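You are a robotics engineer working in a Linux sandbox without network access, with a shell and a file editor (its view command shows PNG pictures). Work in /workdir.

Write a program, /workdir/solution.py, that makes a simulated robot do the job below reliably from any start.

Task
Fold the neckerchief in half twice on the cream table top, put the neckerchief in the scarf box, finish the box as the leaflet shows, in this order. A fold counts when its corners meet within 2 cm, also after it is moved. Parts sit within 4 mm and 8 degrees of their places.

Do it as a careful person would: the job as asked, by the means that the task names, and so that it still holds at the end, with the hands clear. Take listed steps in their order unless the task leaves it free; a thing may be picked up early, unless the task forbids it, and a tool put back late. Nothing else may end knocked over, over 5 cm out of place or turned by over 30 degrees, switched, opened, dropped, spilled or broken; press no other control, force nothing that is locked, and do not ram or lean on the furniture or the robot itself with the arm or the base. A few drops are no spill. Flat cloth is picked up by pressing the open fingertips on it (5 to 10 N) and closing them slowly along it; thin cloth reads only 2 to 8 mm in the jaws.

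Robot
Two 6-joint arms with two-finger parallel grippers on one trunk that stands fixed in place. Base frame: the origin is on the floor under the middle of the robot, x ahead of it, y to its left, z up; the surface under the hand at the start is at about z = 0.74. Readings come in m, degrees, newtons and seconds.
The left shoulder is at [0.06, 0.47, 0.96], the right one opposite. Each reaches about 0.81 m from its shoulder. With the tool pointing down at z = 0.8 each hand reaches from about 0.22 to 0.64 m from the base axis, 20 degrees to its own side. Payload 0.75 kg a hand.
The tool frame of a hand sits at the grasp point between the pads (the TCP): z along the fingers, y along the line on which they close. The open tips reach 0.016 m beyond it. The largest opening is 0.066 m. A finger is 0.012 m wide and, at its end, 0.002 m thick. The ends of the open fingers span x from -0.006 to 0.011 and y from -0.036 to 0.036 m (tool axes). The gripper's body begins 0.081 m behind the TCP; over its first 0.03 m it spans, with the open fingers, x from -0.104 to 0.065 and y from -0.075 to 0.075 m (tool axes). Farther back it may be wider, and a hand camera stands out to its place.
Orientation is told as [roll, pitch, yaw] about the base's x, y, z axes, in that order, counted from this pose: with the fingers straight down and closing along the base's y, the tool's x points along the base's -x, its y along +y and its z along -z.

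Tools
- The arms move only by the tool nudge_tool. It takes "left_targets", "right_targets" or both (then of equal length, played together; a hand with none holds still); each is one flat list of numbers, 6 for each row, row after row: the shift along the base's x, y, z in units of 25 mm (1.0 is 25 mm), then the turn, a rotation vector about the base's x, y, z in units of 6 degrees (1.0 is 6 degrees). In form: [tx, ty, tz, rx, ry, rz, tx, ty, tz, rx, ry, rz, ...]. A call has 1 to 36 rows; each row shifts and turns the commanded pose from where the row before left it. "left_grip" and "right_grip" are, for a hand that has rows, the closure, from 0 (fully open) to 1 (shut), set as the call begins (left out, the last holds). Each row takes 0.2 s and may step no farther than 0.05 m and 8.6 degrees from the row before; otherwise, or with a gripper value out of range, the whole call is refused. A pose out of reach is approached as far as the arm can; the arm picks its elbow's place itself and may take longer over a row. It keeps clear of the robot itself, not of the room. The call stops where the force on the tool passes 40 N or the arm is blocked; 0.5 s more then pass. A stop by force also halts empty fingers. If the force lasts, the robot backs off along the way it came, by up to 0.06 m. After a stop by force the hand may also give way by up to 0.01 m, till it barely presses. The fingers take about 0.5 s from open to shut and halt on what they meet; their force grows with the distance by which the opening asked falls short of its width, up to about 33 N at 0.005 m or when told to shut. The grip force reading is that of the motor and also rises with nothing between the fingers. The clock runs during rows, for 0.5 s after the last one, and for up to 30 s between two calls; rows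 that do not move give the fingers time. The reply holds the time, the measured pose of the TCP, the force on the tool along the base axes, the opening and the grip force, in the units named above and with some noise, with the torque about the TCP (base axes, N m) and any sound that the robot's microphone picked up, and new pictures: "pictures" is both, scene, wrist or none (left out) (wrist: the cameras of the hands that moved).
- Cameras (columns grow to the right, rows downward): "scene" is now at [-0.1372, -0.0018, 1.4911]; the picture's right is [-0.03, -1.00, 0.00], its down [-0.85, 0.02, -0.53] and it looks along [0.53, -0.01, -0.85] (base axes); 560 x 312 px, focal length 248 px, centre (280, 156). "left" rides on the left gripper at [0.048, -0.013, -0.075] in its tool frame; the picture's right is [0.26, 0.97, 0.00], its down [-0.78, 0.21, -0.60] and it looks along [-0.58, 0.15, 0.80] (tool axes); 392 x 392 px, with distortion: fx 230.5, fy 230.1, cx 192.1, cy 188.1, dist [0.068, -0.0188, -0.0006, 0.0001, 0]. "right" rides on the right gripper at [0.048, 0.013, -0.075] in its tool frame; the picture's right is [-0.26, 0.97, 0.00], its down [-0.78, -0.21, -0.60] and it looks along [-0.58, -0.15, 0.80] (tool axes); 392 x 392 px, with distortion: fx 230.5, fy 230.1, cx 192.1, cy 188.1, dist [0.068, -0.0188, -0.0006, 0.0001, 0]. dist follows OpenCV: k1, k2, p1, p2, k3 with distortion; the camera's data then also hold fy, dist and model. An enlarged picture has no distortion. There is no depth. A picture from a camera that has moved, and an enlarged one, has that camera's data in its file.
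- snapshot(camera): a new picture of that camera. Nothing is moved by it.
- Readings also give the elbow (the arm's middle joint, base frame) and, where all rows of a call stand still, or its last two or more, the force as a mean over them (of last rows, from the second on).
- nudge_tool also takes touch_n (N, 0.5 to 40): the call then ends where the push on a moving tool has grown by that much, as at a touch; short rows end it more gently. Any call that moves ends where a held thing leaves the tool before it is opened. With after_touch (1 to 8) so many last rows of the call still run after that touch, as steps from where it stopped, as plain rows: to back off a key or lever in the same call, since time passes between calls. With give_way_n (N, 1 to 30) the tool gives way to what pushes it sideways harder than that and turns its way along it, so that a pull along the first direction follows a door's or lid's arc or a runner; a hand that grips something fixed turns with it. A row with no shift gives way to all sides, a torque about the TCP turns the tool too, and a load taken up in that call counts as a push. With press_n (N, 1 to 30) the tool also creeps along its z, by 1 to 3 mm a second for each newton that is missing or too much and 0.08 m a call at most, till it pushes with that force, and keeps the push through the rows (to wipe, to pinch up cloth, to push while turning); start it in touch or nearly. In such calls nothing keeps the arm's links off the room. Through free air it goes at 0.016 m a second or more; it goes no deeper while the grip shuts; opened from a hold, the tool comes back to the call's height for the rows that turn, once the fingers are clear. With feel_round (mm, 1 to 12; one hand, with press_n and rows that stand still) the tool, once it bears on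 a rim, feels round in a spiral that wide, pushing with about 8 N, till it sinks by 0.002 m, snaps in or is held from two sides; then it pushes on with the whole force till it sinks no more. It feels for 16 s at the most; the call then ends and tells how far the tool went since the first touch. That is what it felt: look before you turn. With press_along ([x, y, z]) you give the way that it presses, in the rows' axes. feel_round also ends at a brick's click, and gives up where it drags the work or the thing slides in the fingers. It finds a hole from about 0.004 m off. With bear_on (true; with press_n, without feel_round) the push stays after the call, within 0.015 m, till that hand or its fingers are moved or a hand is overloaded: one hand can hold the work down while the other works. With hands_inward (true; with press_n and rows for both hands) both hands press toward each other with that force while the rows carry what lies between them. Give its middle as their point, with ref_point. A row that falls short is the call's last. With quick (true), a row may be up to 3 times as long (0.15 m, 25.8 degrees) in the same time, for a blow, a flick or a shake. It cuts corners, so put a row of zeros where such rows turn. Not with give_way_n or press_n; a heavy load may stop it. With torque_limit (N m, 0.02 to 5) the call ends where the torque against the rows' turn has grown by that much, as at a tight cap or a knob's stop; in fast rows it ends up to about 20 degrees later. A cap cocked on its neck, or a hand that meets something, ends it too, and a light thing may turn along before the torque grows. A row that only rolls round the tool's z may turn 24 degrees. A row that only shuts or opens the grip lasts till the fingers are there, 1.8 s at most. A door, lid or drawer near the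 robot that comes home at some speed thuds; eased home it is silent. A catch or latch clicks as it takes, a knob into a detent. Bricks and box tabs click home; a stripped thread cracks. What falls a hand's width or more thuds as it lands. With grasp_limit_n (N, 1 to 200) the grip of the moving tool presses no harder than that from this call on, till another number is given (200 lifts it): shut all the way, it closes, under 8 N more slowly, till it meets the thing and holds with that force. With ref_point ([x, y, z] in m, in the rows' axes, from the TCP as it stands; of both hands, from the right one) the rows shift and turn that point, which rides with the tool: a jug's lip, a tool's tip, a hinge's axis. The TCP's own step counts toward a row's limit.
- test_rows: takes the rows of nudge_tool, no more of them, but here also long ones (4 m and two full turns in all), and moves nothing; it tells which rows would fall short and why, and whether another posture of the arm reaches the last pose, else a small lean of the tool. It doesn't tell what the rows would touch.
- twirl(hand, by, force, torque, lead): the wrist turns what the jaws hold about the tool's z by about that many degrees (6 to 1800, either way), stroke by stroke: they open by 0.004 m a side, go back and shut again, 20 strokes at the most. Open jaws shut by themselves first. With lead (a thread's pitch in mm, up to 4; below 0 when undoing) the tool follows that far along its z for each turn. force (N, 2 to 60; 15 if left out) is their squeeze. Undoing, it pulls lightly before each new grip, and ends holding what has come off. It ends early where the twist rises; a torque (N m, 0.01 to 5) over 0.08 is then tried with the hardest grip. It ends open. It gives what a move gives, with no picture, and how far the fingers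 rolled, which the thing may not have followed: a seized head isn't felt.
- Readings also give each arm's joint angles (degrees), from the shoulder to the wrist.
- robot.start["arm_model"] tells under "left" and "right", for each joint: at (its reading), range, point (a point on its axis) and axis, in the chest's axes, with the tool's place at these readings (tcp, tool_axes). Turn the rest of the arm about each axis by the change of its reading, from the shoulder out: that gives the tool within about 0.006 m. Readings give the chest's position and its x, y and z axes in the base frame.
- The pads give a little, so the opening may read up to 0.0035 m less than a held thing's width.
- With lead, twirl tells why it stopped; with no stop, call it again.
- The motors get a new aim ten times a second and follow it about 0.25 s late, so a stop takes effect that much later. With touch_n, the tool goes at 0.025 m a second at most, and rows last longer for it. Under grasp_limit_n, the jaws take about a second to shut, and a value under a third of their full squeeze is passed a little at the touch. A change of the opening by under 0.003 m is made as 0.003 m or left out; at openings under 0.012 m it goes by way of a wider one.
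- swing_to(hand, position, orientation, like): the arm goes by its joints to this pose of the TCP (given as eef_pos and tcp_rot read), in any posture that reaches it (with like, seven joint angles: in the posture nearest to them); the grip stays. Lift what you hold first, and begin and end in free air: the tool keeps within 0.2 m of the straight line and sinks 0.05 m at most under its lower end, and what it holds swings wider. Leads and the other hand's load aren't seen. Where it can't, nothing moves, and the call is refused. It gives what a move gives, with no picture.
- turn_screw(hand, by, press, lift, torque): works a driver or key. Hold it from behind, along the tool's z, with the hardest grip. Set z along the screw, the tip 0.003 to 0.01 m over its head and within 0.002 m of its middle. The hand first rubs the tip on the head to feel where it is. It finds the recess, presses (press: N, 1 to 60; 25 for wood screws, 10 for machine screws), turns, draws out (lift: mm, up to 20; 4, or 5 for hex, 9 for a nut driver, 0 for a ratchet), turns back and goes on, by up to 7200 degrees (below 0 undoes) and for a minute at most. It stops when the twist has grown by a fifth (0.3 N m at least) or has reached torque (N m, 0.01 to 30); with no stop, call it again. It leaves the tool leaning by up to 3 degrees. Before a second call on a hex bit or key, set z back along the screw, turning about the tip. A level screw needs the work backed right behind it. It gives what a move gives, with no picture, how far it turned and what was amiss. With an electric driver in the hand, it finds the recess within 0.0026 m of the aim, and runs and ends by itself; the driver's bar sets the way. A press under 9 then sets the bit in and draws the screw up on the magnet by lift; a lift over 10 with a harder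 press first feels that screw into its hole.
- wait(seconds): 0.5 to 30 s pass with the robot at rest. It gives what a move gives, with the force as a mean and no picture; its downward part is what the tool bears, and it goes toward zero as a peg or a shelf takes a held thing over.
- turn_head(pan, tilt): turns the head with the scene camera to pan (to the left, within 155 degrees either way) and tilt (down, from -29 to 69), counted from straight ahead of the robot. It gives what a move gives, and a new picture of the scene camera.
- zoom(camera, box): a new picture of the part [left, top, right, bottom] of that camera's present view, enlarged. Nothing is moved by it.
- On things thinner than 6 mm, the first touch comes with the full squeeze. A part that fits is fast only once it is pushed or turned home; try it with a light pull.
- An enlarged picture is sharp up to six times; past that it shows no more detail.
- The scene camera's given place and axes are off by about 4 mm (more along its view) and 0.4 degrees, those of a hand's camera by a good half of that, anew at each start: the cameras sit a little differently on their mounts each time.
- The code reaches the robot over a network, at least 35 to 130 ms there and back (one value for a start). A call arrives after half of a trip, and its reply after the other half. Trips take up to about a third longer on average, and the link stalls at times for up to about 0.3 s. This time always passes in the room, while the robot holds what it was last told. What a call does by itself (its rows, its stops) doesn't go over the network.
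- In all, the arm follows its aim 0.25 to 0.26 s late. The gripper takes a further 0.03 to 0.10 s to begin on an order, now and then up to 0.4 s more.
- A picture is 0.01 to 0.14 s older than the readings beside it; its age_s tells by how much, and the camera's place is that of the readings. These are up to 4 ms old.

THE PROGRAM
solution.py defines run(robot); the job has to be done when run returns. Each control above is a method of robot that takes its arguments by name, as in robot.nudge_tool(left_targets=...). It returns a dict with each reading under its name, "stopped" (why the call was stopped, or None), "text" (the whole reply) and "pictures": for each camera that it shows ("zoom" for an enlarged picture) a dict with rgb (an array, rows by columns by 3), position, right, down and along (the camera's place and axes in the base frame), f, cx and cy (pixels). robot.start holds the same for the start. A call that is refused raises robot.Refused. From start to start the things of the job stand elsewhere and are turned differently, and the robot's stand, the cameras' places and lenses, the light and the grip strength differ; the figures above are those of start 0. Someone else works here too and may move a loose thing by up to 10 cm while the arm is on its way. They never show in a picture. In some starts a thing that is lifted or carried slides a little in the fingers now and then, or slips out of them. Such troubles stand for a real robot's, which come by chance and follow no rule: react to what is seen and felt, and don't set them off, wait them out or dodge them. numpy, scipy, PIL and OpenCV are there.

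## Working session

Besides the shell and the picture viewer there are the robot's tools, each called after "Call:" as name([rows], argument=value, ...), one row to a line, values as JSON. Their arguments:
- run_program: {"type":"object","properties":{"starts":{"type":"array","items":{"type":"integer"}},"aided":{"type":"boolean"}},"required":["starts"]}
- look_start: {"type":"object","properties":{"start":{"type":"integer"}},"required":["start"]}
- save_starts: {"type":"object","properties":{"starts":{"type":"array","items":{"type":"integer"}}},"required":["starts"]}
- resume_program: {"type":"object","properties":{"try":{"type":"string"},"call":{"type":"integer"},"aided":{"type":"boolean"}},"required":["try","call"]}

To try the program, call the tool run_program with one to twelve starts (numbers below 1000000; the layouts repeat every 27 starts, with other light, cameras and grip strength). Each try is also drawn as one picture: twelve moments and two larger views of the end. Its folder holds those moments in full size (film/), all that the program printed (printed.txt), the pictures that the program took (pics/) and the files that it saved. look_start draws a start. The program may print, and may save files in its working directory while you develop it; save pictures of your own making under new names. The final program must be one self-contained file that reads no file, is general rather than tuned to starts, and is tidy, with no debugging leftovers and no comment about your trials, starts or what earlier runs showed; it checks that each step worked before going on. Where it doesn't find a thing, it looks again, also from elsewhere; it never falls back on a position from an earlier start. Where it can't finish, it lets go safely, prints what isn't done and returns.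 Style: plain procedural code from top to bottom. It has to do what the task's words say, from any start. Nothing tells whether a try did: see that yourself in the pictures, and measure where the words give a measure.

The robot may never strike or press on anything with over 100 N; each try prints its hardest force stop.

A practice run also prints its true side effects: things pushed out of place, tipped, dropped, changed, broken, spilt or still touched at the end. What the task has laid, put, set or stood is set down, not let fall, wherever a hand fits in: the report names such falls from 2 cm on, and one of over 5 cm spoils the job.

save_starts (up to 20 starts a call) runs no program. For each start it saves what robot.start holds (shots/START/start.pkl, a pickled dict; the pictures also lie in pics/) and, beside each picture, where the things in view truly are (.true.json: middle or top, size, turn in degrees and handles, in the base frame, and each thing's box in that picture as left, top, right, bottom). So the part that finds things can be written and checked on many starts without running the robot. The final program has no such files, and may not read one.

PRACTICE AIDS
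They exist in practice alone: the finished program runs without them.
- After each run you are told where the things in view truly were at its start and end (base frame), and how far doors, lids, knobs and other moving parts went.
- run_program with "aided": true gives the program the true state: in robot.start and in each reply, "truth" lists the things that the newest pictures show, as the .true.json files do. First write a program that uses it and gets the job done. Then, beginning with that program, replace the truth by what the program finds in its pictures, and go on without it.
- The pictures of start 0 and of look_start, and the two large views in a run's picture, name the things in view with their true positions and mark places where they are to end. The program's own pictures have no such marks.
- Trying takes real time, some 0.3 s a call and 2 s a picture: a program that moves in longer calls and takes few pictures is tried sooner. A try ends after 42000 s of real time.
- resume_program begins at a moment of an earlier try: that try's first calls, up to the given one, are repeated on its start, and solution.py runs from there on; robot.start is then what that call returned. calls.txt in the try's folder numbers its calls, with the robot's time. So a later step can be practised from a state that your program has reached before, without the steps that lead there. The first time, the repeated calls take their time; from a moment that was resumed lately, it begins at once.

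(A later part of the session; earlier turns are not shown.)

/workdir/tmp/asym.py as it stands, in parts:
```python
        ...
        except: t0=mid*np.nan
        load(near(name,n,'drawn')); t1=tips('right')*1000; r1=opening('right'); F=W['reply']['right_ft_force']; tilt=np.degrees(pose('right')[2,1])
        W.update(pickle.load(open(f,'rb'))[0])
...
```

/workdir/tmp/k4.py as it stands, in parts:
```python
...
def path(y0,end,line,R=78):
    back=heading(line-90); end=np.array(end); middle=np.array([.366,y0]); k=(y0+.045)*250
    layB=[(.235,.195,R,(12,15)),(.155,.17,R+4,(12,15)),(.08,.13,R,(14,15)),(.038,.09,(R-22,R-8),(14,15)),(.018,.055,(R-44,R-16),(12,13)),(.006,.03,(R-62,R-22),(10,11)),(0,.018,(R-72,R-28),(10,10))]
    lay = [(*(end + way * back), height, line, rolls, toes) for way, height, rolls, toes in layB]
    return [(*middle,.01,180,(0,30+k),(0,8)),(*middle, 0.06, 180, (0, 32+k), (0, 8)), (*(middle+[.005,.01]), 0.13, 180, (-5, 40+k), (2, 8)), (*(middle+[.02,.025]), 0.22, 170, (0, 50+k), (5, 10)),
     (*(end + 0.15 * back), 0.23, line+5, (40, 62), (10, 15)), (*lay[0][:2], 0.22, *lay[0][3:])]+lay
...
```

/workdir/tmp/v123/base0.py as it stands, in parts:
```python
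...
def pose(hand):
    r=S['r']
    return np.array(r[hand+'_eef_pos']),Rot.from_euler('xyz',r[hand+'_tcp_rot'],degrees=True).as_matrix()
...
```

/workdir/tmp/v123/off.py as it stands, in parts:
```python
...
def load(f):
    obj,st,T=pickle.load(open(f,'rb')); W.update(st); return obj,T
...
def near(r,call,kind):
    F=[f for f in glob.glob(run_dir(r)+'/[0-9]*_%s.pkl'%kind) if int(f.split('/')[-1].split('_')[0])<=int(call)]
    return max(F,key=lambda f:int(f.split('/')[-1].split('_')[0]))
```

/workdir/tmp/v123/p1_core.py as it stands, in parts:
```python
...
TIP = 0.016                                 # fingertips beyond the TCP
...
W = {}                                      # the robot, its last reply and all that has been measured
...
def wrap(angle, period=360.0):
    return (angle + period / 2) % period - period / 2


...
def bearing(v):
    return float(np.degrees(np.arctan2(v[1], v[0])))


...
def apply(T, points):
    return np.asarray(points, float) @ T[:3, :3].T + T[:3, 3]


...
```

```bash
cd /workdir; cat tmp/ch2.py; cat tmp/ch4.py; cat tmp/ch5.py; ls tmp/corners_*.pkl
```

```text
import sys,os; os.environ['OMP_NUM_THREADS']=os.environ['OPENBLAS_NUM_THREADS']='1'; sys.path.insert(0,'/workdir/dev')
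from off import *
import off; cv2.setNumThreads(1)
def cs(l): return np.array([float(x) for x in l.split('[')[1].split(']')[0].split()]).reshape(4,3)
def one(d):
    r=d.split('/')[-1].replace('_start','_'); H=['']*4; n=0; out=[]; step='start'
    for l in open(d+'/log.txt'):
        p=l.split()
        if len(p)<4: continue
        if p[2] in('STATE','TRAILED') and p[3]!='MEET':
            last=cs(l)
            if p[2]=='STATE':
                e=[None]*4
                if float(p[-1])>.8:
                    v,T=load(near(r,p[1][1:],'state')); m=last.mean(0)[:2]; plan=cloth_plan(v,m-.27,m+.27)
                    for k in range(4):
                        c=last[k,:2]; a,b=unit(last[(k+1)%4,:2]-c),unit(last[k-1,:2]-c); uv=patch((.006,.11),(.006,.11)); uv=uv[uv.sum(1)>.085]; best=(None,.35)
                        for du,dv in ((0,0),(.01,.01),(.02,.02),(.015,0),(0,.015),(.03,0),(0,.03),(.03,.015),(.015,.03)):
                            f=fit_print(plan,np.array([c-du*a-dv*b,a,b]),uv,(.005,.002))
                            if f[1]<best[1]: best=f
                            if best[1]<.22: break
                        if best[0] is not None: e[k]=(c-best[0][0])@np.linalg.inv(best[0][1:])
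                out.append(dict(r=r,call=int(p[1][1:]),step=step,H=H,c=last,open=float(p[-1]),e=e)); H=['']*4; n=0
        if p[2]=='STEP': step=p[3]
        if p[2]=='HOLD':
            xy=np.array([float(x) for x in l.split('[')[1].split(']')[0].split()]); e=np.linalg.norm(last[:,:2]-xy,axis=1); n+=1
            if e.min()<.06: H[e.argmin()]+=str(n)
    return out
if __name__=='__main__':
    from multiprocessing import Pool
    for run in sys.argv[1:]:
        D=sorted(glob.glob('/workdir/runs/%s_start*'%run),key=lambda d:int(d.split('start')[1]))
        pickle.dump(Pool(2).map(one,D,1),open('/workdir/tmp/corners_%s.pkl'%run,'wb'))
import sys,pickle,numpy as np
def face(c): return int(np.sign(np.cross(c[2]-c[0],c[3]-c[1])[2]))
def kind(s,k):
    e=s['e'][k]; z=s['c'][k,2]*1000-740
    return 'U' if z>8.5 else '?' if e is None else 't' if np.linalg.norm(e)>.012 else '.'
G={}; L={}
for run in sys.argv[1:]:
  for S in pickle.load(open('/workdir/tmp/corners_%s.pkl'%run,'rb')):
    lays=0; out=[]
    for s in S:
        if s['step'].startswith('spread'):
            lays+=1
            if s['open']>.8:
                o=np.argsort(-s['c'][:,0]); k=[k for k in o[:2] if k%2]; 
                if len(k)!=1: continue
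                k=k[0]; j=[k for k in o[:2] if k%2==0][0]; y=(k+2)%4
                out.append('%s%d%s%s%s%s/%s'%('E'*(s['step']=='spread_by_edge'),k,'+-'[face(s['c'])<0],'h'*bool(s['H'][k]),kind(s,k),kind(s,j),kind(s,y)))
                G.setdefault((s['step'],bool(s['H'][k]),min(lays,2)),[]).append(kind(s,k)); L.setdefault(min(lays,7),[]).append(kind(s,k)+kind(s,j))
            else: out.append('x')
        elif 'fold' in s['step']: out.append('F'+s['step'][0])
    if run==sys.argv[-1]: print(S[0]['r'],' '.join(out))
for k in sorted(G): v=G[k]; print(k,len(v),{c:round(v.count(c)/len(v),2) for c in '.Ut?'})
for k in sorted(L): v=L[k]; print(k,len(v),{c:round(float(np.mean([x[0]==c for x in v])),2) for c in '.Ut?'},'both %.2f'%(v.count('..')/len(v)))
import sys,pickle,numpy as np
rows=[]
for run in sys.argv[1:]:
  for S in pickle.load(open('/workdir/tmp/corners_%s.pkl'%run,'rb')):
    for i,s in enumerate(S):
        if s['step']=='first_fold' and .42<s['open']<.6:
            f=S[i-1]['c']*1000-[0,0,740]; o=s['c']*1000-[0,0,740]; far=np.argsort(-f[:,0])[:2]; A,D=far[np.argsort(f[far,1])]; C,B=[k for k in np.argsort(f[:,1]) if k not in far]
            t='%-7s%4d %s'%(s['r'],s['call'],'A' if A%2 else 'D')
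            for a,b,sg in((A,C,1),(D,B,-1)): e=o[a]-o[b]; t+=' | z%2d>%2d (%2d) in %3d %3d'%(f[a,2],o[a,2],o[b,2],-e[0],sg*e[1])
            j=i+1
            while j<len(S) and S[j]['step']=='second_fold' and S[j]['open']>.36: j+=1
            if j<len(S) and S[j]['step']=='second_fold':
                q=S[j]['c']*1000-[0,0,740]; m=(q[B]+q[C])/2; d=max((np.linalg.norm(q[a]-q[b]),n) for a,b,n in((A,B,'AB'),(A,C,'AC'),(A,D,'AD'),(B,C,'BC'),(B,D,'BD'),(C,D,'CD')))
                d2=max(np.linalg.norm((q[a]-q[b])[:2]) for a in range(4) for b in range(4))
                t+=' || A %2d z%2d D %2d z%2d BC %2d max %2d %s xy %2d'%(np.linalg.norm((q[A]-q[C])[:2]),q[A,2],np.linalg.norm((q[D]-q[B])[:2]),q[D,2],np.linalg.norm(q[B]-q[C]),*d,d2)
            rows.append((A%2,o[A if A%2 else D,2],t))
for r in sorted(rows): print(r[2])
tmp/corners_117.pkl
tmp/corners_118.pkl
tmp/corners_119.pkl
tmp/corners_122.pkl
tmp/corners_123.pkl
```

```bash
cd /workdir; python3 tmp/ch4.py 117 118 122 119; python3 tmp/f5.py 118 119 122 123; cat tmp/f5.py
```

```text
119_27 3+h../. Ff Fs x x x x 1+Ut/?
119_29 3+h../? E3+tt/. E3+../. Ff Fs 3+../. Ff x 3+../t
119_30 x x x x x 3+h.t/t
119_31 1+.t/. Ff Fs
119_32 x x x x x x x x x 1+?./U E1+?./U E1+tU/U 3-t?/t
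119_33 x 1-h../. Ff 1-../t Ff Fs 3+h../t E3+U./. E3+U./t Ff 3+ht./.
119_34 1-h../U Ff Fs 3-hU./t E3-Ut/. Ff 3-U./t E3-U./U E3-U./t Ff 3-U./.
119_35 3+U./? E3+U./. Ff 1-Ut/t E1-U./t E1-U./t 1-hUt/t Ff Fs
119_37 1-../. Ff x x x x 3+../t E3+../t Ff
119_45 1-.U/U Ff 3-hUU/? E3-../. Ff Fs
119_48 3+hU./t Ff 3+Ut/? E3+U./. Ff Fs x x x x x
119_50 3+../t Ff Fs
('spread_by_edge', False, 2) 46 {'.': 0.41, 'U': 0.41, 't': 0.13, '?': 0.04}
('spread_from_heap', False, 1) 27 {'.': 0.74, 'U': 0.15, 't': 0.07, '?': 0.04}
('spread_from_heap', False, 2) 58 {'.': 0.34, 'U': 0.28, 't': 0.28, '?': 0.1}
('spread_from_heap', True, 1) 8 {'.': 0.62, 'U': 0.12, 't': 0.12, '?': 0.12}
('spread_from_heap', True, 2) 46 {'.': 0.35, 'U': 0.28, 't': 0.3, '?': 0.07}
1 35 {'.': 0.71, 'U': 0.14, 't': 0.09, '?': 0.06} both 0.54
2 36 {'.': 0.5, 'U': 0.31, 't': 0.14, '?': 0.06} both 0.39
3 31 {'.': 0.52, 'U': 0.32, 't': 0.13, '?': 0.03} both 0.35
4 24 {'.': 0.29, 'U': 0.25, 't': 0.25, '?': 0.21} both 0.21
5 18 {'.': 0.28, 'U': 0.39, 't': 0.33, '?': 0.0} both 0.06
6 17 {'.': 0.29, 'U': 0.35, 't': 0.29, '?': 0.06} both 0.24
7 24 {'.': 0.17, 'U': 0.33, 't': 0.42, '?': 0.08} both 0.17
12 118_52 #435 | 10 10 | 10 10 | y   4  -2   2  -4 z -16  -9  12  12 x  28  26 -26 -26 | u   0   6   0  -6 v  -1  -3   4  -1 [-1,6]  177 w22,34
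12 122_61 #464 | 12 15 | 11 15 | y  -3   2   2  -1 z -12  -7  11   8 x  28  25 -26 -28 | u  -4   6   2  -4 v   3  -2   2  -3 [2,6]   2 177 w22,32
14 119_31 #288 | 15 14 | 11 13 | y   4   4  -1  -8 z -15  -4   9  11 x  16  11   8 -35 | u   4   5   0  -9 v  -3   0   4  -2 [3,1]   4 178 w21,34
14 122_59 #513 | 10 12 | 11 13 | y  -2  -5   8  -0 z -15  -8  10  12 x  28  20 -26 -24 | u  -4  -4   8   0 v  -2  -2   6  -2 [0,4]   7 182 w22,94
15 122_66 #525 |  5  5 |  5  5 | y  -1  -3   0   4 z -12  -6  10  10 x  28   8 -13 -24 | u  -8   4   2   2 v   6  -4  -1  -2 [1,2]   9 184 w22,137
16 122_61 #659 |  9 11 | 10 10 | y   3  -4   4  -4 z -16 -10  12  12 x  15  12 -12 -16 | u  -2  -2   0   4 v  -1   0   8  -7 [0,9]  -4 163 w22,18,18
16 123_73 #535 | 10 11 | 10 12 | y  -3  -2   2   3 z -17  -3   8  11 x  35  31 -32 -35 | u  -7  -2   5   4 v  -2   6   2  -6 [2,6]   5 173 w20,16,39
17 118_51 #536 |  8 11 |  9 11 | y  -4   4   4  -4 z -14 -10   6  16 x  36  33 -34 -34 | u  -8   6   2   0 v   1   1   2  -5 [0,2]  177 w22,67
18 119_45 #463 |  7 11 |  8 11 | y   7  -0   2  -8 z -16  -6  11  11 x  15  12 -12 -16 | u   0  -3   1   2 v  -2   0  10  -8 [2,5]   2 174 w22,51
18 119_50 #299 |  6 14 |  3 15 | y  11  -8  12 -14 z -15   3   5   8 x  16  12  10 -38 | u   3 -10   8  -2 v  -6   6   4  -5 [1,2]  -0 173 w28,17
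20 119_33 #468 | -8 10 | -9 10 | y   7 -22  12   2 z  -8  -7   8   8 x  24  17 -20 -21 | u   5  -9   8  -4 v   8  -6  -0  -1 [-1,6]  13 188 w29,19
20 122_59 #317 | 12 19 | 13 17 | y  -9   8   4  -3 z -11 -10   3  18 x  25  32  -9 -47 | u -14   5   5   3 v  -2   3   0  -1 [2,0]  12 185 w22,29
20 122_63 #401 | 10 11 | 12 12 | y   8   9  -3 -14 z -10 -10   8  11 x  20  12 -12 -19 | u   1   9  -3  -8 v   3   2   3  -8 [1,2]  12 187 w20,48
20 123_72 #442 | 18 12 | 16  9 | y   1   2   1  -4 z -22   6  10   6 x   8  20 -11 -18 | u  -6   0   0   4 v  -9  10   8 -10 [-1,4]  -1 168 w27,19,51
21 119_35 #679 |  8 12 |  8 12 | y  -7   1   4   2 z -17  -5  10  13 x  36  28 -32 -33 | u  -8   4   4  -0 v  -0   2   0  -2 [1,4]   8 183 w42,36
23 118_39 #551 | 12 14 | 13 13 | y  -6   5  13 -13 z  -8 -10   4  16 x  30  38 -38 -32 | u -13   8   9  -3 v   4   4  -2  -6 [3,0]  175 w26,22
23 118_43 #305 | 12 10 | 12  8 | y  -2   1   1   1 z -22   0  11  11 x  18  10 -12 -14 | u  -2  -1  -2   4 v -12   6   8  -0 [1,4]  176 w20,34
24 118_38 #293 |  6 13 |  5 16 | y   8  -4   4 -10 z -10 -11  14   8 x  28  20 -16 -32 | u   3   0   9 -12 v  -4  -4   9  -1 [2,4]  176 w24,24
24 123_69 #786 | 12  5 | 13  4 | y  -8   2   0   5 z -14   0   3  11 x  21  13 -12 -21 | u -15   1   6   7 v   2   2  -8   4 [2,4]   3 177 w19,124
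27 122_66 #319 |  8 11 |  8 12 | y   0  12   9 -21 z  -8  -8   4  12 x  16  15 -11 -20 | u  -3  11   8 -16 v  -2  -0   3  -0 [3,0]  14 185 w36,31
27 123_62 #429 | 11 14 | 12 13 | y   2   8  -0  -9 z -15  -4  10   8 x  14   4 -10  -8 | u  -6  14   6 -12 v   7   4  -6  -4 [2,4]   6 185 w22,20,35
28 118_41 #379 |  6 15 |  5 13 | y  -4 -10  16  -2 z  -0 -14   2  12 x  22  20 -22 -20 | u  -6  -4  10   0 v   4 -13   6   3 [3,5]  175 w18,21
30 118_39 #340 | 11 13 | 11 12 | y  -2  10  12 -20 z -14  -8   6  16 x  19  23 -22 -20 | u  -9   9  14 -15 v  -6   2   6  -2 [1,4]  177 w40,26
31 118_36 #654 | 17 16 | 16 16 | y  10   6  -2 -14 z -17 -15  19  14 x   8   8   2 -19 | u   5   8  -7  -5 v  -2 -12  15  -0 [1,4]  177 w18,47
32 118_44 #340 | 29 13 | 30 13 | y -10  14  -4   0 z -14  -3  10   7 x  12  -1  -6  -6 | u -15  13   1   1 v -12   3   8   0 [2,2]  175 w17,35
33 118_28 #494 |  6 12 |  7 13 | y  10   1   0 -12 z -14  -6  14   6 x  24  23 -14 -33 | u   4   6   8 -17 v   2   2   8 -12 [1,6]  177 w22,34
34 119_29 #414 | 10  9 | 10 10 | y -12 -12  15  10 z  -8  -8   8   8 x  27  11 -18 -19 | u -14 -11  16  10 v  -4  -9  11   2 [2,4]  -3 173 w19,34
34 119_34 #330 | 10 -5 | 11 -8 | y -22  14   8   1 z  -7  -9  -4  19 x  31   2  -5 -27 | u -23  10   1  11 v   6   7 -16   3 [3,2]  10 185 w22,16
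35 118_43 #576 | 12  9 | 13 10 | y -12  14  13 -15 z -14 -10   4  18 x  34  13 -24 -22 | u -20  13  14  -7 v   3  -3   3  -2 [2,2]  175 w24,20
35 118_53 #314 | 20 11 | 21 10 | y -12   4  -3  10 z -18   2  14   2 x   8   7  -6  -9 | u  -3  11   4 -12 v -20   3   7   9 [0,4]  176 w17,26
36 119_48 #532 |  8 21 |  8 23 | y   6   5   9 -20 z -11  -6  11   6 x  15  14  -6 -22 | u   4   4  10 -18 v  -1   5  10 -13 [1,8]   3 177 w32,106
37 118_46 #397 | 14  6 | 14  7 | y  -5   2   5  -1 z -17  -7  12  13 x  24  30 -24 -31 | u -19  13  18 -13 v   0  -3  -1   3 [1,4]  174 w22,22
46 118_51 #257 | 10 13 | 11 13 | y -20   2   6  12 z -14   1  10   3 x   2  14  -8  -8 | u -31  14   9   9 v  -0   2   4  -6 [1,2]  176 w25,22
76 119_27 #371 | 11 13 |  9 15 | y  16  19   2 -37 z -27 -26  25  29 x  20  12  -4 -29 | u  22  24  -5 -42 v -18 -22  26  14 [0,2]   9 185 w15,22
import sys,glob,re,numpy as np
def cs(l): return np.array([float(x) for x in l.split('[')[1].split(']')[0].split()]).reshape(4,3)*1000-[0,0,740]
R=[]
for run in sys.argv[1:]:
 for d in sorted(glob.glob('/workdir/runs/%s_start*'%run),key=lambda d:int(d.split('start')[1])):
    L=open(d+'/log.txt').read().split('\n'); last=None; o=None
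    for i,l in enumerate(L):
        p=l.split()
        if len(p)<4: continue
        if p[2]=='STATE' and p[3]!='MEET': last=cs(l); o=None
        if p[2]=='STEP' and p[3]=='first_fold': flat=last
        if p[2]=='STEP' and p[3]=='second_fold':
            far=np.argsort(-flat[:,0])[:2]; far=far[np.argsort(-flat[far,1])]; near=[k for k in np.argsort(-flat[:,1]) if k not in far]
            o=[far[0],near[0],near[1],far[1]]; X={'once':last[o]}; w=[]; st=''; sp=''
        if o is None: continue
        if p[2] in('drawn','hangB','laidB') and p[3]!='MEET': X[p[2]]=cs(l)[o]
        if p[2]=='pinched': w.append('%.0f'%(float(re.findall(r'[\d.]+',l)[-1])*1e4))
        if p[2]=='step': st=str([round(float(x)) for x in l.split('[')[1].split(']')[0].split()]).replace(' ','')
        if p[2]=='length': ln=float(p[3])*1000
        if p[2]=='spine': sp='%3.0f'%float(p[3])
        if p[2]=='laidB' and p[3]=='MEET':
            t='%2s %3s_%s%5s'%(p[-1],run,d.split('start')[1],p[1])
            for k in('once','drawn'): c=X[k]; t+=' |%3.0f%3.0f'%((c[1]-c[0])[0],(c[2]-c[3])[0])
            c=X['hangB']; m=c.mean(0); t+=' | y'+''.join('%4.0f'%v for v in m[1]-c[:,1])+' z'+''.join('%4.0f'%v for v in m[2]-c[:,2])+' x'+''.join('%4.0f'%v for v in c[:,0]-m[0])
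            c=X['laidB']; m=c.mean(0); t+=' | u'+''.join('%4.0f'%v for v in m[1]-c[:,1])+' v'+''.join('%4.0f'%v for v in c[:,0]-m[0])
            R.append(t+' %s %s %.0f w%s'%(st,sp,ln,','.join(w)))
print('\n'.join(sorted(R)))
```

```bash
cd /workdir; cat dev/off.py; cat > tmp/f6.py <<'E'
import sys; sys.path.insert(0,'/workdir/dev')
from off import *
import off,re
def cs(l): return np.array([float(x) for x in l.split('[')[1].split(']')[0].split()]).reshape(4,3)*1000-[0,0,740]
R=[]
for run in sys.argv[1:]:
 for d in sorted(glob.glob('/workdir/runs/%s_start*'%run),key=lambda d:int(d.split('start')[1])):
    L=open(d+'/log.txt').read().split('\n'); last=None; o=None; r=run+'_'+d.split('start')[1]
    for i,l in enumerate(L):
        p=l.split()
        if len(p)<4: continue
        if p[2]=='STATE' and p[3]!='MEET': last=cs(l); o=None
        if p[2]=='STEP' and p[3]=='first_fold': flat=last
        if p[2]=='STEP' and p[3]=='second_fold':
            far=np.argsort(-flat[:,0])[:2]; far=far[np.argsort(-flat[far,1])]; nr=[k for k in np.argsort(-flat[:,1]) if k not in far]
            o=[far[0],nr[0],nr[1],far[1]]; X={'once':last[o]}; n=0
        if o is None: continue
        if p[2]=='step': st=str([round(float(x)) for x in l.split('[')[1].split(']')[0].split()]).replace(' ',''); call=p[1][1:]; n+=1
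        if p[2]=='pinched' and 'right' in l: w=float(re.findall(r'[\d.]+',l)[-1])*1e4
        if p[2]=='drawn' and p[3]!='MEET':
            (v,xy,out),T=load(near(r,call,'step')); P=v['tool']; tip=apply(P,[.0095,0,TIP])*1000-[0,0,740]; lat=np.array([-out[1],out[0]])
            f=W['reply']['right_ft_force']
            c=X['once']; a=(c[:,:2]-tip[:2])@lat
            load(near(r,p[1][1:],'drawn')); P2=pose('right'); tip2=apply(P2,[.0095,0,TIP])*1000-[0,0,740]; c2=cs(l)[o]; b=(c2[:,:2]-tip2[:2])@lat
            m=tip2-tip
            t='w%2.0f %-7s%4s n%d %-7s off up %3.0f low %3.0f > %3.0f %3.0f draw up %2.0f low %2.0f | tilt %4.1f>%4.1f yaw %4.1f lean %2.0f>%2.0f z %4.1f mv out %4.1f lat %4.1f z %4.1f F %.1f'%(w,r,call,n,st,(a[0]+a[3])/2,(a[1]+a[2])/2,(b[0]+b[3])/2,(b[1]+b[2])/2,a[0]-a[3]-b[0]+b[3],a[1]-a[2]-b[1]+b[2],
               np.degrees(P[2,1]),np.degrees(P2[2,1]),wrap(bearing(P[:,1])-bearing(lat)),np.degrees(np.arccos(-P[2,2])),np.degrees(np.arccos(-P2[2,2])),tip[2],m[:2]@out,m[:2]@lat,m[2],W['reply']['right_gripper_force'])
            R.append([t,''])
        if p[2]=='hangB' and p[3]!='MEET': c=cs(l)[o]; R[-1][1]+=' hz %3.0f %3.0f'%(c[0,2]-c[3,2],c[1,2]-c[2,2])
        if p[2]=='laidB' and p[3]=='MEET': R[-1][1]+=' => '+p[-1]
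print('\n'.join(sorted(a+b for a,b in R)))
E
python3 tmp/f6.py 118 119 122 123
```

```text
"""offline helper: from off import *"""
import glob,pickle,json,sys
for _p in sorted(glob.glob('/workdir/dev/p[1-7]*.py')): exec(compile(open(_p).read(),_p,'exec'))
np.set_printoptions(precision=3,suppress=True,linewidth=200)
def note(*a): print(*a)
def mark(*a): pass
def dump(*a): pass
def meet(*a): pass
def loadpic(base):
    p=json.load(open(base+'.json')); p['rgb']=cv2.imread(base+'.png')[...,::-1].copy()
    for k in('position','right','down','along'): p[k]=np.array(p[k])
    return p
def start(s):
    d=pickle.load(open(f'/workdir/shots/{s}/start.pkl','rb'))
    W.update(reply=d,table=.74,scene={'mount':np.eye(4)}); load_arms(d)
    v=view_of(d['pictures']['scene'],'scene'); learn_tint(v); W['overview']=v
    T={t['name']:t for t in json.load(open(f'/workdir/shots/{s}/pics/000_scene.true.json'))['things'] if 'centre' in t}
    return v,T
def load(f):
    obj,st,T=pickle.load(open(f,'rb')); W.update(st); return obj,T
def montage(path,ims,cols,sc=1):
    ims=[cv2.resize(np.ascontiguousarray(i),None,fx=sc,fy=sc,interpolation=cv2.INTER_AREA if sc<1 else cv2.INTER_CUBIC) if sc!=1 else i for i in ims]
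    ims=[np.dstack([i]*3) if i.ndim==2 else i for i in ims]
    H=max(i.shape[0] for i in ims); Wd=max(i.shape[1] for i in ims)
    ims=[cv2.copyMakeBorder(np.ascontiguousarray(i),0,H-i.shape[0]+2,0,Wd-i.shape[1]+2,0) for i in ims]
    while len(ims)%cols: ims.append(ims[0]*0)
    cv2.imwrite(path,np.vstack([np.hstack(ims[i:i+cols]) for i in range(0,len(ims),cols)])[...,::-1])
def draw_corners(v,plan,corners,T=None,sc=1.0):
    lo=plan['low']; hi=lo+np.array(plan['ink'].shape)*plan['cell']; c=.0015/sc
    im=plan_of(v,lo,hi,.002,c)[0][::-1,::-1].copy()
    def px(p): q=(np.asarray(p)[:2]-lo)/c; return (int(im.shape[1]-1-q[1]),int(im.shape[0]-1-q[0]))
    for sh,m in corners:
        for k in (1,2): cv2.line(im,px(sh[0]),px(sh[0]+.07*sh[k]),(0,255,0) if m<.5 else (0,160,255),1)
        cv2.putText(im,'%.2f'%m,px(sh[0]),0,.45,(0,0,0),1)
    if T and 'neckerchief' in T:
        for p in T['neckerchief']['own_corners']: cv2.circle(im,px(p),3,(0,255,255),1)
    return im
def draw_nodes(v,plan,sheets,T=None,sc=1.0):
    im=draw_corners(v,plan,[],T,sc); lo=plan['low']; c=.0015/sc
    def px(p): q=(np.asarray(p)[:2]-lo)/c; return (int(im.shape[1]-1-q[1]),int(im.shape[0]-1-q[0]))
    for n,sh in sheets.items():
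        p=on_sheet(sh,NODES[list(n)])
        for k in (1,2): cv2.line(im,px(p-.012*sh[k]),px(p+.012*sh[k]),(0,255,0),1)
    return im
def margins(grips,path,show=True):
    worst={}
    for h in HANDS:
        poses=[bar_poses(grips,*p)[h] for p in path]; q=solve_arm(h,poses[0],None,-30); out=[]
        for A,B in zip(poses,poses[1:]):
            Q=[]
            for t in np.linspace(0,1,7)[1:]:
                q=None if q is None else solve_arm(h,between(A,B,t),q,-60)
                if q is not None: Q.append(np.degrees(q))
            if q is None: out.append((-99,'X')); continue
            Q=np.array(Q); c=clearance(gripper_points(B,0),np.array([PLATE]))
            m=[Q[:,2].min()-20,Q[:,4].min()-8,126-Q[:,4].max(),175-abs(Q[:,5]).max(),175-abs(Q[:,3]).max(),c*1000,70-Q[:,1].max()]
            out.append((round(min(m)),'espRfPh'[int(np.argmin(m))]))
        if show: print(h,' '.join('%d%s'%o for o in out))
        worst[h]=min(out)
    return worst
def run_dir(r): return '/workdir/runs/%s_start%s'%tuple(r.split('_'))
def zoom_at(d,call):
    """the zoom picture taken at (or last before) this call; W must be loaded"""
    z=[int(l.split()[0]) for l in open(d+'/calls.txt') if l.split()[-1]=='zoom']; P=sorted(glob.glob(d+'/pics/*_zoom.png'),key=lambda f:int(f.split('/')[-1].split('_')[0]))
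    k=max(i for i,c in enumerate(z) if c<=call)
    return view_of(loadpic(P[k][:-4]),'scene')
def near(r,call,kind):
    F=[f for f in glob.glob(run_dir(r)+'/[0-9]*_%s.pkl'%kind) if int(f.split('/')[-1].split('_')[0])<=int(call)]
    return max(F,key=lambda f:int(f.split('/')[-1].split('_')[0]))
w12 118_38  711 n1 [0,8]   off up  14 low  -7 >  21   9 draw up 37 low 29 | tilt  0.3> 0.6 yaw  0.5 lean 31>31 z  2.2 mv out  0.7 lat  1.3 z -0.7 F 19.5
w15 119_27  345 n2 [0,2]   off up  -6 low -18 >  -7 -17 draw up 33 low 36 | tilt  0.5> 0.6 yaw  0.4 lean 31>31 z  3.9 mv out -0.3 lat  3.3 z -0.1 F 16.2 hz  56  51 => 76
w17 118_44  316 n1 [2,2]   off up  -6 low   5 >  -6   6 draw up 38 low 45 | tilt  0.3> 0.9 yaw  0.4 lean 31>31 z  3.3 mv out  1.2 lat  4.9 z -0.3 F 6.9 hz  21  13 => 32
w17 118_53  290 n1 [0,4]   off up  -1 low   7 >  -2   6 draw up 41 low 46 | tilt  0.4> 0.3 yaw  0.1 lean 31>31 z  1.4 mv out  2.3 lat  0.9 z -0.1 F 6.6 hz  20  12 => 35
w18 118_36  630 n1 [1,4]   off up  -5 low -10 >   0  -4 draw up 50 low 56 | tilt  0.1> 0.3 yaw  0.1 lean 31>31 z  2.4 mv out  0.6 lat  2.0 z  0.0 F 5.3 hz  31  34 => 31
w18 118_41  348 n1 [3,5]   off up  -1 low -10 >   3  -4 draw up 53 low 60 | tilt  0.4> 0.5 yaw  0.1 lean 31>31 z  2.7 mv out  1.7 lat  1.7 z -0.1 F 11.8 hz  13  15 => 28
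w19 119_29  382 n1 [2,4]   off up  -2 low  -9 >   6  -0 draw up 48 low 56 | tilt  0.4> 0.7 yaw  0.1 lean 43>44 z  4.4 mv out  1.2 lat  3.5 z -0.1 F 7.5 hz  16  16 => 34
w19 123_69  753 n1 [2,4]   off up  -9 low   2 >  -8   2 draw up 35 low 41 | tilt  0.4> 0.6 yaw  0.3 lean 31>31 z  2.1 mv out  2.9 lat  1.8 z -0.0 F 10.9 hz  25   3 => 24
w20 118_43  281 n1 [1,4]   off up  -1 low   4 >  -3   3 draw up 38 low 42 | tilt  0.1> 0.5 yaw  0.4 lean 31>31 z  0.4 mv out  2.0 lat  1.8 z -0.3 F 10.6 hz  33  11 => 23
w20 122_63  376 n1 [1,2]   off up  -5 low  -6 >   0  -1 draw up 38 low 40 | tilt  0.5> 0.7 yaw  0.4 lean 31>32 z  1.7 mv out  3.6 lat  1.6 z -0.0 F 13.6 hz  21  18 => 20
w20 123_73  496 n1 [2,6]   off up  -3 low   1 >   1   6 draw up 36 low 42 | tilt  0.5> 0.8 yaw  0.5 lean 31>32 z  3.2 mv out  2.4 lat  3.2 z -0.1 F 19.0 hz  28  11 => 16
w21 119_31  263 n1 [3,1]   off up  -3 low  -7 >   4   3 draw up 39 low 39 | tilt  0.5> 1.0 yaw  0.5 lean 44>44 z  2.5 mv out  1.4 lat  2.6 z -0.5 F 8.2 hz  26  13 => 14
w22 118_28  470 n1 [1,6]   off up   1 low  -4 >   5  -0 draw up 37 low 39 | tilt  0.2> 0.5 yaw  0.2 lean 31>31 z  3.2 mv out  2.0 lat  1.9 z -0.1 F 8.4 hz  21  19 => 33
w22 118_46  373 n1 [1,4]   off up   0 low   1 >   2   3 draw up 36 low 40 | tilt  0.2> 0.4 yaw  0.2 lean 31>31 z  3.4 mv out  0.3 lat  1.6 z -0.3 F 16.5 hz  30  19 => 37
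w22 118_51  511 n1 [0,2]   off up  -4 low   1 >  -4   0 draw up 38 low 41 | tilt  0.3> 0.5 yaw  0.1 lean 31>31 z  1.9 mv out  3.2 lat  1.1 z  0.1 F 6.9 hz  30  16 => 17
w22 118_52  411 n1 [-1,6]  off up  -4 low  -8 >   2  -2 draw up 40 low 43 | tilt  0.3> 0.6 yaw  0.4 lean 31>31 z  4.1 mv out  3.6 lat  2.7 z  0.1 F 10.7 hz  28  21 => 12
w22 119_34  297 n1 [3,2]   off up  -6 low   7 >  -7   5 draw up 37 low 38 | tilt  0.1> 0.2 yaw  0.0 lean 31>31 z  1.0 mv out  1.0 lat  2.8 z -0.1 F 8.2 hz  26   5 => 34
w22 119_45  438 n1 [2,5]   off up  -0 low  -2 >   3   2 draw up 39 low 43 | tilt  0.4> 0.3 yaw  0.4 lean 31>31 z  4.1 mv out  1.8 lat  1.9 z -0.1 F 8.9 hz  27  17 => 18
w22 122_59  284 n1 [2,0]   off up -10 low  -1 >  -8   1 draw up 35 low 41 | tilt  0.6> 0.9 yaw  0.4 lean 31>31 z  3.8 mv out  2.3 lat  2.3 z -0.1 F 7.8 hz  29  13 => 20
w22 122_59  487 n1 [0,4]   off up  -6 low  -7 >  -4  -4 draw up 40 low 42 | tilt  0.3> 0.4 yaw -0.1 lean 31>31 z  3.9 mv out  2.4 lat  1.1 z -0.1 F 13.5 hz  27  18 => 14
w22 122_61  424 n1 [2,6]   off up  -4 low  -5 >  -3  -3 draw up 37 low 39 | tilt  0.3> 0.7 yaw  0.1 lean 31>31 z  1.2 mv out  1.0 lat  3.8 z  0.2 F 8.7 hz  20  18 => 12
w22 122_61  629 n1 [0,9]   off up  -6 low  -7 >  -1  -2 draw up 39 low 46 | tilt  0.5> 0.8 yaw -0.0 lean 31>31 z  1.5 mv out  3.1 lat  1.1 z -0.1 F 13.8 hz  28  22 => 16
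w22 122_66  492 n1 [1,2]   off up  -3 low  -3 >   0   1 draw up 39 low 40 | tilt  0.3> 0.5 yaw -0.1 lean 31>31 z  2.0 mv out  2.5 lat  2.1 z  0.5 F 8.2 hz  22  16 => 15
w22 123_62  391 n1 [2,4]   off up  -2 low   3 >  -1   5 draw up 38 low 42 | tilt  0.4> 0.6 yaw  0.7 lean 31>31 z  2.4 mv out  1.3 lat  2.7 z -0.1 F 8.3 hz  23  14 => 27
w24 118_38  269 n1 [2,4]   off up  -2 low -12 >   4  -4 draw up 39 low 43 | tilt  0.5> 0.7 yaw  0.4 lean 31>31 z  1.9 mv out  2.5 lat  1.8 z -0.3 F 8.0 hz  18  25 => 24
w24 118_43  538 n1 [2,2]   off up  -2 low  -4 >   1  -0 draw up 40 low 43 | tilt  0.1> 0.8 yaw  0.8 lean 31>32 z  0.3 mv out  2.5 lat  3.2 z  0.0 F 8.0 hz  32  14 => 35
w25 118_51  232 n1 [1,2]   off up  -4 low   4 >  -2   5 draw up 44 low 49 | tilt  0.3> 0.3 yaw  0.1 lean 31>31 z  2.1 mv out  1.6 lat  1.6 z  0.1 F 15.2 hz  17   9 => 46
w26 118_39  513 n1 [3,0]   off up  -3 low   1 >  -4  -0 draw up 37 low 41 | tilt  0.3> 0.1 yaw -0.2 lean 31>31 z  2.4 mv out  1.6 lat  2.2 z -0.1 F 6.1 hz  24  14 => 23
w27 123_72  403 n1 [-1,4]  off up  -2 low   2 >   1   3 draw up 40 low 41 | tilt  0.1> 0.3 yaw  0.1 lean 30>31 z  0.8 mv out  2.2 lat  0.2 z -0.1 F 13.1 hz  28   4 => 20
w28 119_50  274 n1 [1,2]   off up   0 low  -6 >   7   5 draw up 44 low 41 | tilt  0.2> 0.5 yaw  0.3 lean 31>31 z  1.1 mv out  2.0 lat  2.6 z -0.2 F 4.2 hz  23   2 => 18
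w29 119_33  443 n1 [-1,6]  off up  -6 low -17 >  -1 -11 draw up 38 low 40 | tilt  0.3> 0.3 yaw  0.2 lean 31>31 z  4.0 mv out  1.9 lat  3.1 z -0.1 F 7.5 hz  16  15 => 20
w32 119_48  506 n1 [1,8]   off up   4 low  -3 >   5   1 draw up 37 low 43 | tilt  0.2> 0.5 yaw -0.2 lean 31>31 z  2.5 mv out  2.4 lat  1.6 z -0.1 F 7.0 hz  17  17 => 36
w36 122_66  287 n1 [3,0]   off up  -2 low  -6 >   3  -0 draw up 38 low 41 | tilt  0.5> 0.7 yaw -0.3 lean 31>31 z  2.3 mv out  1.5 lat  2.3 z  0.0 F 4.5 hz  21  11 => 27
w40 118_39  316 n1 [1,4]   off up  -9 low  -8 >  -4  -3 draw up 38 low 43 | tilt  0.2> 0.5 yaw  0.1 lean 31>31 z  2.4 mv out  1.6 lat  1.2 z -0.3 F 4.5 hz  30  14 => 30
w42 119_35  647 n1 [1,4]   off up  -2 low   4 >  -1   6 draw up 36 low 40 | tilt  0.3> 0.9 yaw  0.7 lean 31>31 z  1.5 mv out  1.6 lat  4.2 z -0.0 F 5.8 hz  30  15 => 21
```

```bash
cd /workdir; grep -A46 "STEP second_fold" runs/123_start62/log.txt | cut -c1-170 | grep -v MARK | head -42; cat > tmp/f7.py <<'E'
import sys,glob,re,numpy as np
def cs(l): return np.array([float(x) for x in l.split('[')[1].split(']')[0].split()]).reshape(4,3)*1000-[0,0,740]
R=[]
for run in sys.argv[1:]:
 for d in sorted(glob.glob('/workdir/runs/%s_start*'%run),key=lambda d:int(d.split('start')[1])):
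    L=open(d+'/log.txt').read().split('\n'); last=None; o=None
    for i,l in enumerate(L):
        p=l.split()
        if len(p)<4: continue
        if p[2]=='STATE' and p[3]!='MEET': last=cs(l); o=None
        if p[2]=='STEP' and p[3]=='first_fold': flat=last
        if p[2]=='STEP' and p[3]=='second_fold':
            far=np.argsort(-flat[:,0])[:2]; far=far[np.argsort(-flat[far,1])]; near=[k for k in np.argsort(-flat[:,1]) if k not in far]
            o=[far[0],near[0],near[1],far[1]]; X={'once':last[o]}; w=[]; B=[]; sp='   '
        if o is None: continue
        if p[2] in('drawn','hangB','laidB') and p[3]!='MEET': X[p[2]]=cs(l)[o]
        if p[2]=='pinched': w.append('%.0f'%(float(re.findall(r'[\d.]+',l)[-1])*1e4))
        if p[2]=='bar': B.append([float(x) for x in re.findall(r'-?\d+\.\d*',l)])
        if p[2]=='length': ln=float(p[3])*1000
        if p[2]=='spine': sp='%3.0f'%float(p[3])
        if p[2]=='laidB' and p[3]=='MEET':
            c=X['drawn']; s0=((c[1]-c[0])[0]+(c[2]-c[3])[0])/2
            s=[(c[0,1]+c[3,1]-c[1,1]-c[2,1])/2 for c in(X['hangB'],X['laidB'])]
            st=[(np.array(b[:2])-b[3:5])@[np.cos(np.radians(a)),np.sin(np.radians(a))] for b,a in zip(B,(140,93,93,93))]
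            R.append((s[1]-s0,'%2s %3s_%s step%3.0f%3.0f%3.0f | L %.0f %s stretch %s | R %s %s | L %s %s'%(p[-1],run,d.split('start')[1],s0,*s,ln,sp,' '.join('%2.0f'%x for x in st),w[0],' '.join('%.0f'%(b[7]*1e4) for b in B[::3]),','.join(w[1:]),' '.join('%.0f'%(b[6]*1e4) for b in B[::3]))))
print('\n'.join(t for _,t in sorted(R)))
E
python3 tmp/f7.py 118 119 122 123
```

```text
756 #378 STEP second_fold
756 #379 quick rows 15 took 3.80 cpu 0.20
759 #379 close look right [0.608 0.712] 0.01
766 #386 down [array([0.366, 1.413, 3.362])]
769 #388 pressed [array([2.679, 2.501, 6.901])]
769 #389 close look right [ 1.272 -0.777] 0.03
769 #391 step 5.264013791218195 [1.764 3.5  ]
775 #392 pinched [('right', 0.0022)]
775 #394 drawn [ 0.456  0.135  0.741  0.444  0.13   0.745  0.45  -0.221  0.741  0.463 -0.215  0.743] 0.49
775 #394 drawn MEET [(14, 1, 0), (14, 3, 2)] max 356
777 #396 quick rows 11 took 2.80 cpu 0.01
782 #397 spine 6.000000000000023
788 #404 down [array([-0.11 ,  0.588,  2.504])]
792 #406 pressed [array([ 0.566, -2.182,  1.508])]
797 #408 pinched [('left', 0.002)]
806 #417 down [array([-1.72 ,  1.5  ,  1.286])]
809 #419 pressed [array([ 0.616, -2.306,  1.489])]
815 #421 pinched [('left', 0.0035)]
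815 #421 length 0.184949290870924
820 #423 bar [array([ 5., -8.,  2.]), array([9., 5., 5.])] [0.0022, 0.0022]
825 #425 bar [array([-5.,  2.,  7.]), array([-5., -1.,  2.])] [0.0022, 0.0022]
828 #426 bar [array([ 3.,  3., -1.]), array([-0.,  1.,  2.])] [0.0022, 0.0022]
828 #427 hangB [ 0.613 -0.047  0.787  0.623 -0.041  0.798  0.601 -0.03   0.775  0.599 -0.039  0.773] 0.08
828 #428 quick rows 5 took 1.70 cpu 0.01
830 #428 bar [array([-3., -1.,  5.]), array([-2., -7.,  2.])] [0.0022, 0.002]
830 #429 laidB [ 0.496 -0.046  0.741  0.499 -0.026  0.742  0.488 -0.02   0.742  0.486 -0.038  0.741] 0.25
830 #429 laidB MEET [(13, 2, 1), (13, 3, 0)] max 27
836 #434 quick rows 13 took 3.20 cpu 0.01
839 #435 right off [ 0.495 -0.046  0.741  0.498 -0.026  0.743  0.488 -0.02   0.742  0.485 -0.038  0.741] 0.26
839 #435 right off MEET [(12, 2, 1), (13, 3, 0)] max 27
847 #437 haul [array([ 0.,  2., -6.])] [0.0022]
852 #441 quick rows 15 took 3.60 cpu 0.01
855 #445 NODES 1 8
855 #446 STATE [0.496 0.062 0.741 0.477 0.069 0.743 0.47  0.061 0.742 0.485 0.054 0.741] 0.26
855 #446 STATE MEET [(11, 2, 1), (14, 3, 0)] max 26
855 #446 TWICE [16.084 -4.335 -4.864 20.505] 0.24959894806048652
855 #447 quick rows 9 took 5.00 cpu 0.02
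862 #448 LOW [ 2. 23.  2.]
864 #450 quick rows 13 took 3.20 cpu 0.01
867 #450 STEP spread_from_heap
867 #450 HOLD left corner [0.45  0.062] -103 0 cost 0.4 twist 45
867 #451 quick rows 14 took 4.80 cpu 1.41
31 118_36 step 16  5  0 | L 177     stretch -5  4  2  3 | R 18 18 18 | L 47 23 23
23 118_43 step 10  2 -2 | L 176     stretch -4  5  1  7 | R 20 20 20 | L 34 34 31
16 122_61 step 10  0 -2 | L 163  -4 stretch -8  5 -0 -3 | R 22 22 20 | L 18,18 18 16
18 119_45 step 10  2 -2 | L 174   2 stretch -2  2  1 -6 | R 22 24 22 | L 51 16 16
20 123_72 step 12  3  1 | L 168  -1 stretch -5  1 -5 11 | R 27 22 22 | L 19,51 35 35
18 119_50 step  9  4 -2 | L 173  -0 stretch -3  4 -1 10 | R 28 25 22 | L 17 17 17
14 122_59 step 12  2  4 | L 182   7 stretch -5 -1 -0  7 | R 22 22 22 | L 94 25 22
16 123_73 step 11  0  3 | L 173   5 stretch -6 -3 -3 10 | R 20 20 20 | L 16,39 23 20
32 118_44 step 22  9 14 | L 175     stretch -4  2 -1  4 | R 17 17 17 | L 35 29 26
14 119_31 step 12  4  5 | L 178   4 stretch -7 -5 -2  9 | R 21 20 20 | L 34 32 31
20 122_63 step 12  6  6 | L 187  12 stretch -2  2  1  6 | R 20 20 20 | L 48 17 14
34 119_29 step 10  2  4 | L 173  -3 stretch -9 -3 -2  8 | R 19 15 15 | L 34 30 30
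12 122_61 step 13  4  8 | L 177   2 stretch -4  4 -0  2 | R 22 22 20 | L 32 28 28
20 122_59 step 15 12 10 | L 185  12 stretch -4  2 -1  4 | R 22 22 22 | L 29 22 22
12 118_52 step 10  0  6 | L 177     stretch -7  1 -0  7 | R 22 22 20 | L 34 32 32
28 118_41 step  9  6  6 | L 175     stretch -6  4 -0  2 | R 18 16 16 | L 21 21 21
36 119_48 step 16 14 13 | L 177   3 stretch -3  3 -2 10 | R 32 22 22 | L 106 26 26
17 118_51 step 10  7  8 | L 177     stretch -4  3 -1  6 | R 22 22 19 | L 67 37 36
20 119_33 step  0-10 -1 | L 188  13 stretch -4 -2 -0  6 | R 29 26 22 | L 19 16 16
24 118_38 step 10  1  9 | L 176     stretch -2 -1 -1  6 | R 24 24 20 | L 24 24 24
21 119_35 step 10  5  9 | L 183   8 stretch -5  1  1  2 | R 42 21 21 | L 36 36 36
24 123_69 step  8  2  8 | L 177   3 stretch -4 -4 -3 11 | R 19 19 19 | L 124 124 124
35 118_53 step 16  2 15 | L 176     stretch -6  0 -3 10 | R 17 17 17 | L 26 23 23
15 122_66 step  5 -3  6 | L 184   9 stretch -6  0 -1 10 | R 22 22 19 | L 137 29 29
23 118_39 step 13 18 16 | L 175     stretch -6  1 -0  7 | R 26 21 21 | L 22 21 20
33 118_28 step 10  2 14 | L 177     stretch -4  4  2  4 | R 22 22 21 | L 34 34 33
27 123_62 step 12  8 19 | L 185   6 stretch -5  3  2  6 | R 22 22 20 | L 20,35 22 22
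76 119_27 step 12 21 20 | L 185   9 stretch -5  0 -1  6 | R 15 15 15 | L 22 19 19
27 122_66 step 10 21 19 | L 185  14 stretch -7 -5 -3  7 | R 36 19 19 | L 31 24 24
34 119_34 step  2 22 12 | L 185  10 stretch -4  2 -0  4 | R 22 22 19 | L 16 16 16
46 118_51 step 12  8 22 | L 176     stretch -3  2 -0  5 | R 25 16 16 | L 22 19 19
30 118_39 step 12 22 24 | L 177     stretch -4 -3 -1 11 | R 40 24 21 | L 26 20 20
35 118_43 step 12 27 27 | L 175     stretch -6  1 -1  5 | R 24 20 20 | L 20 20 20
37 118_46 step 10  6 32 | L 174     stretch -5 -2 -3 13 | R 22 22 19 | L 22 19 19
```

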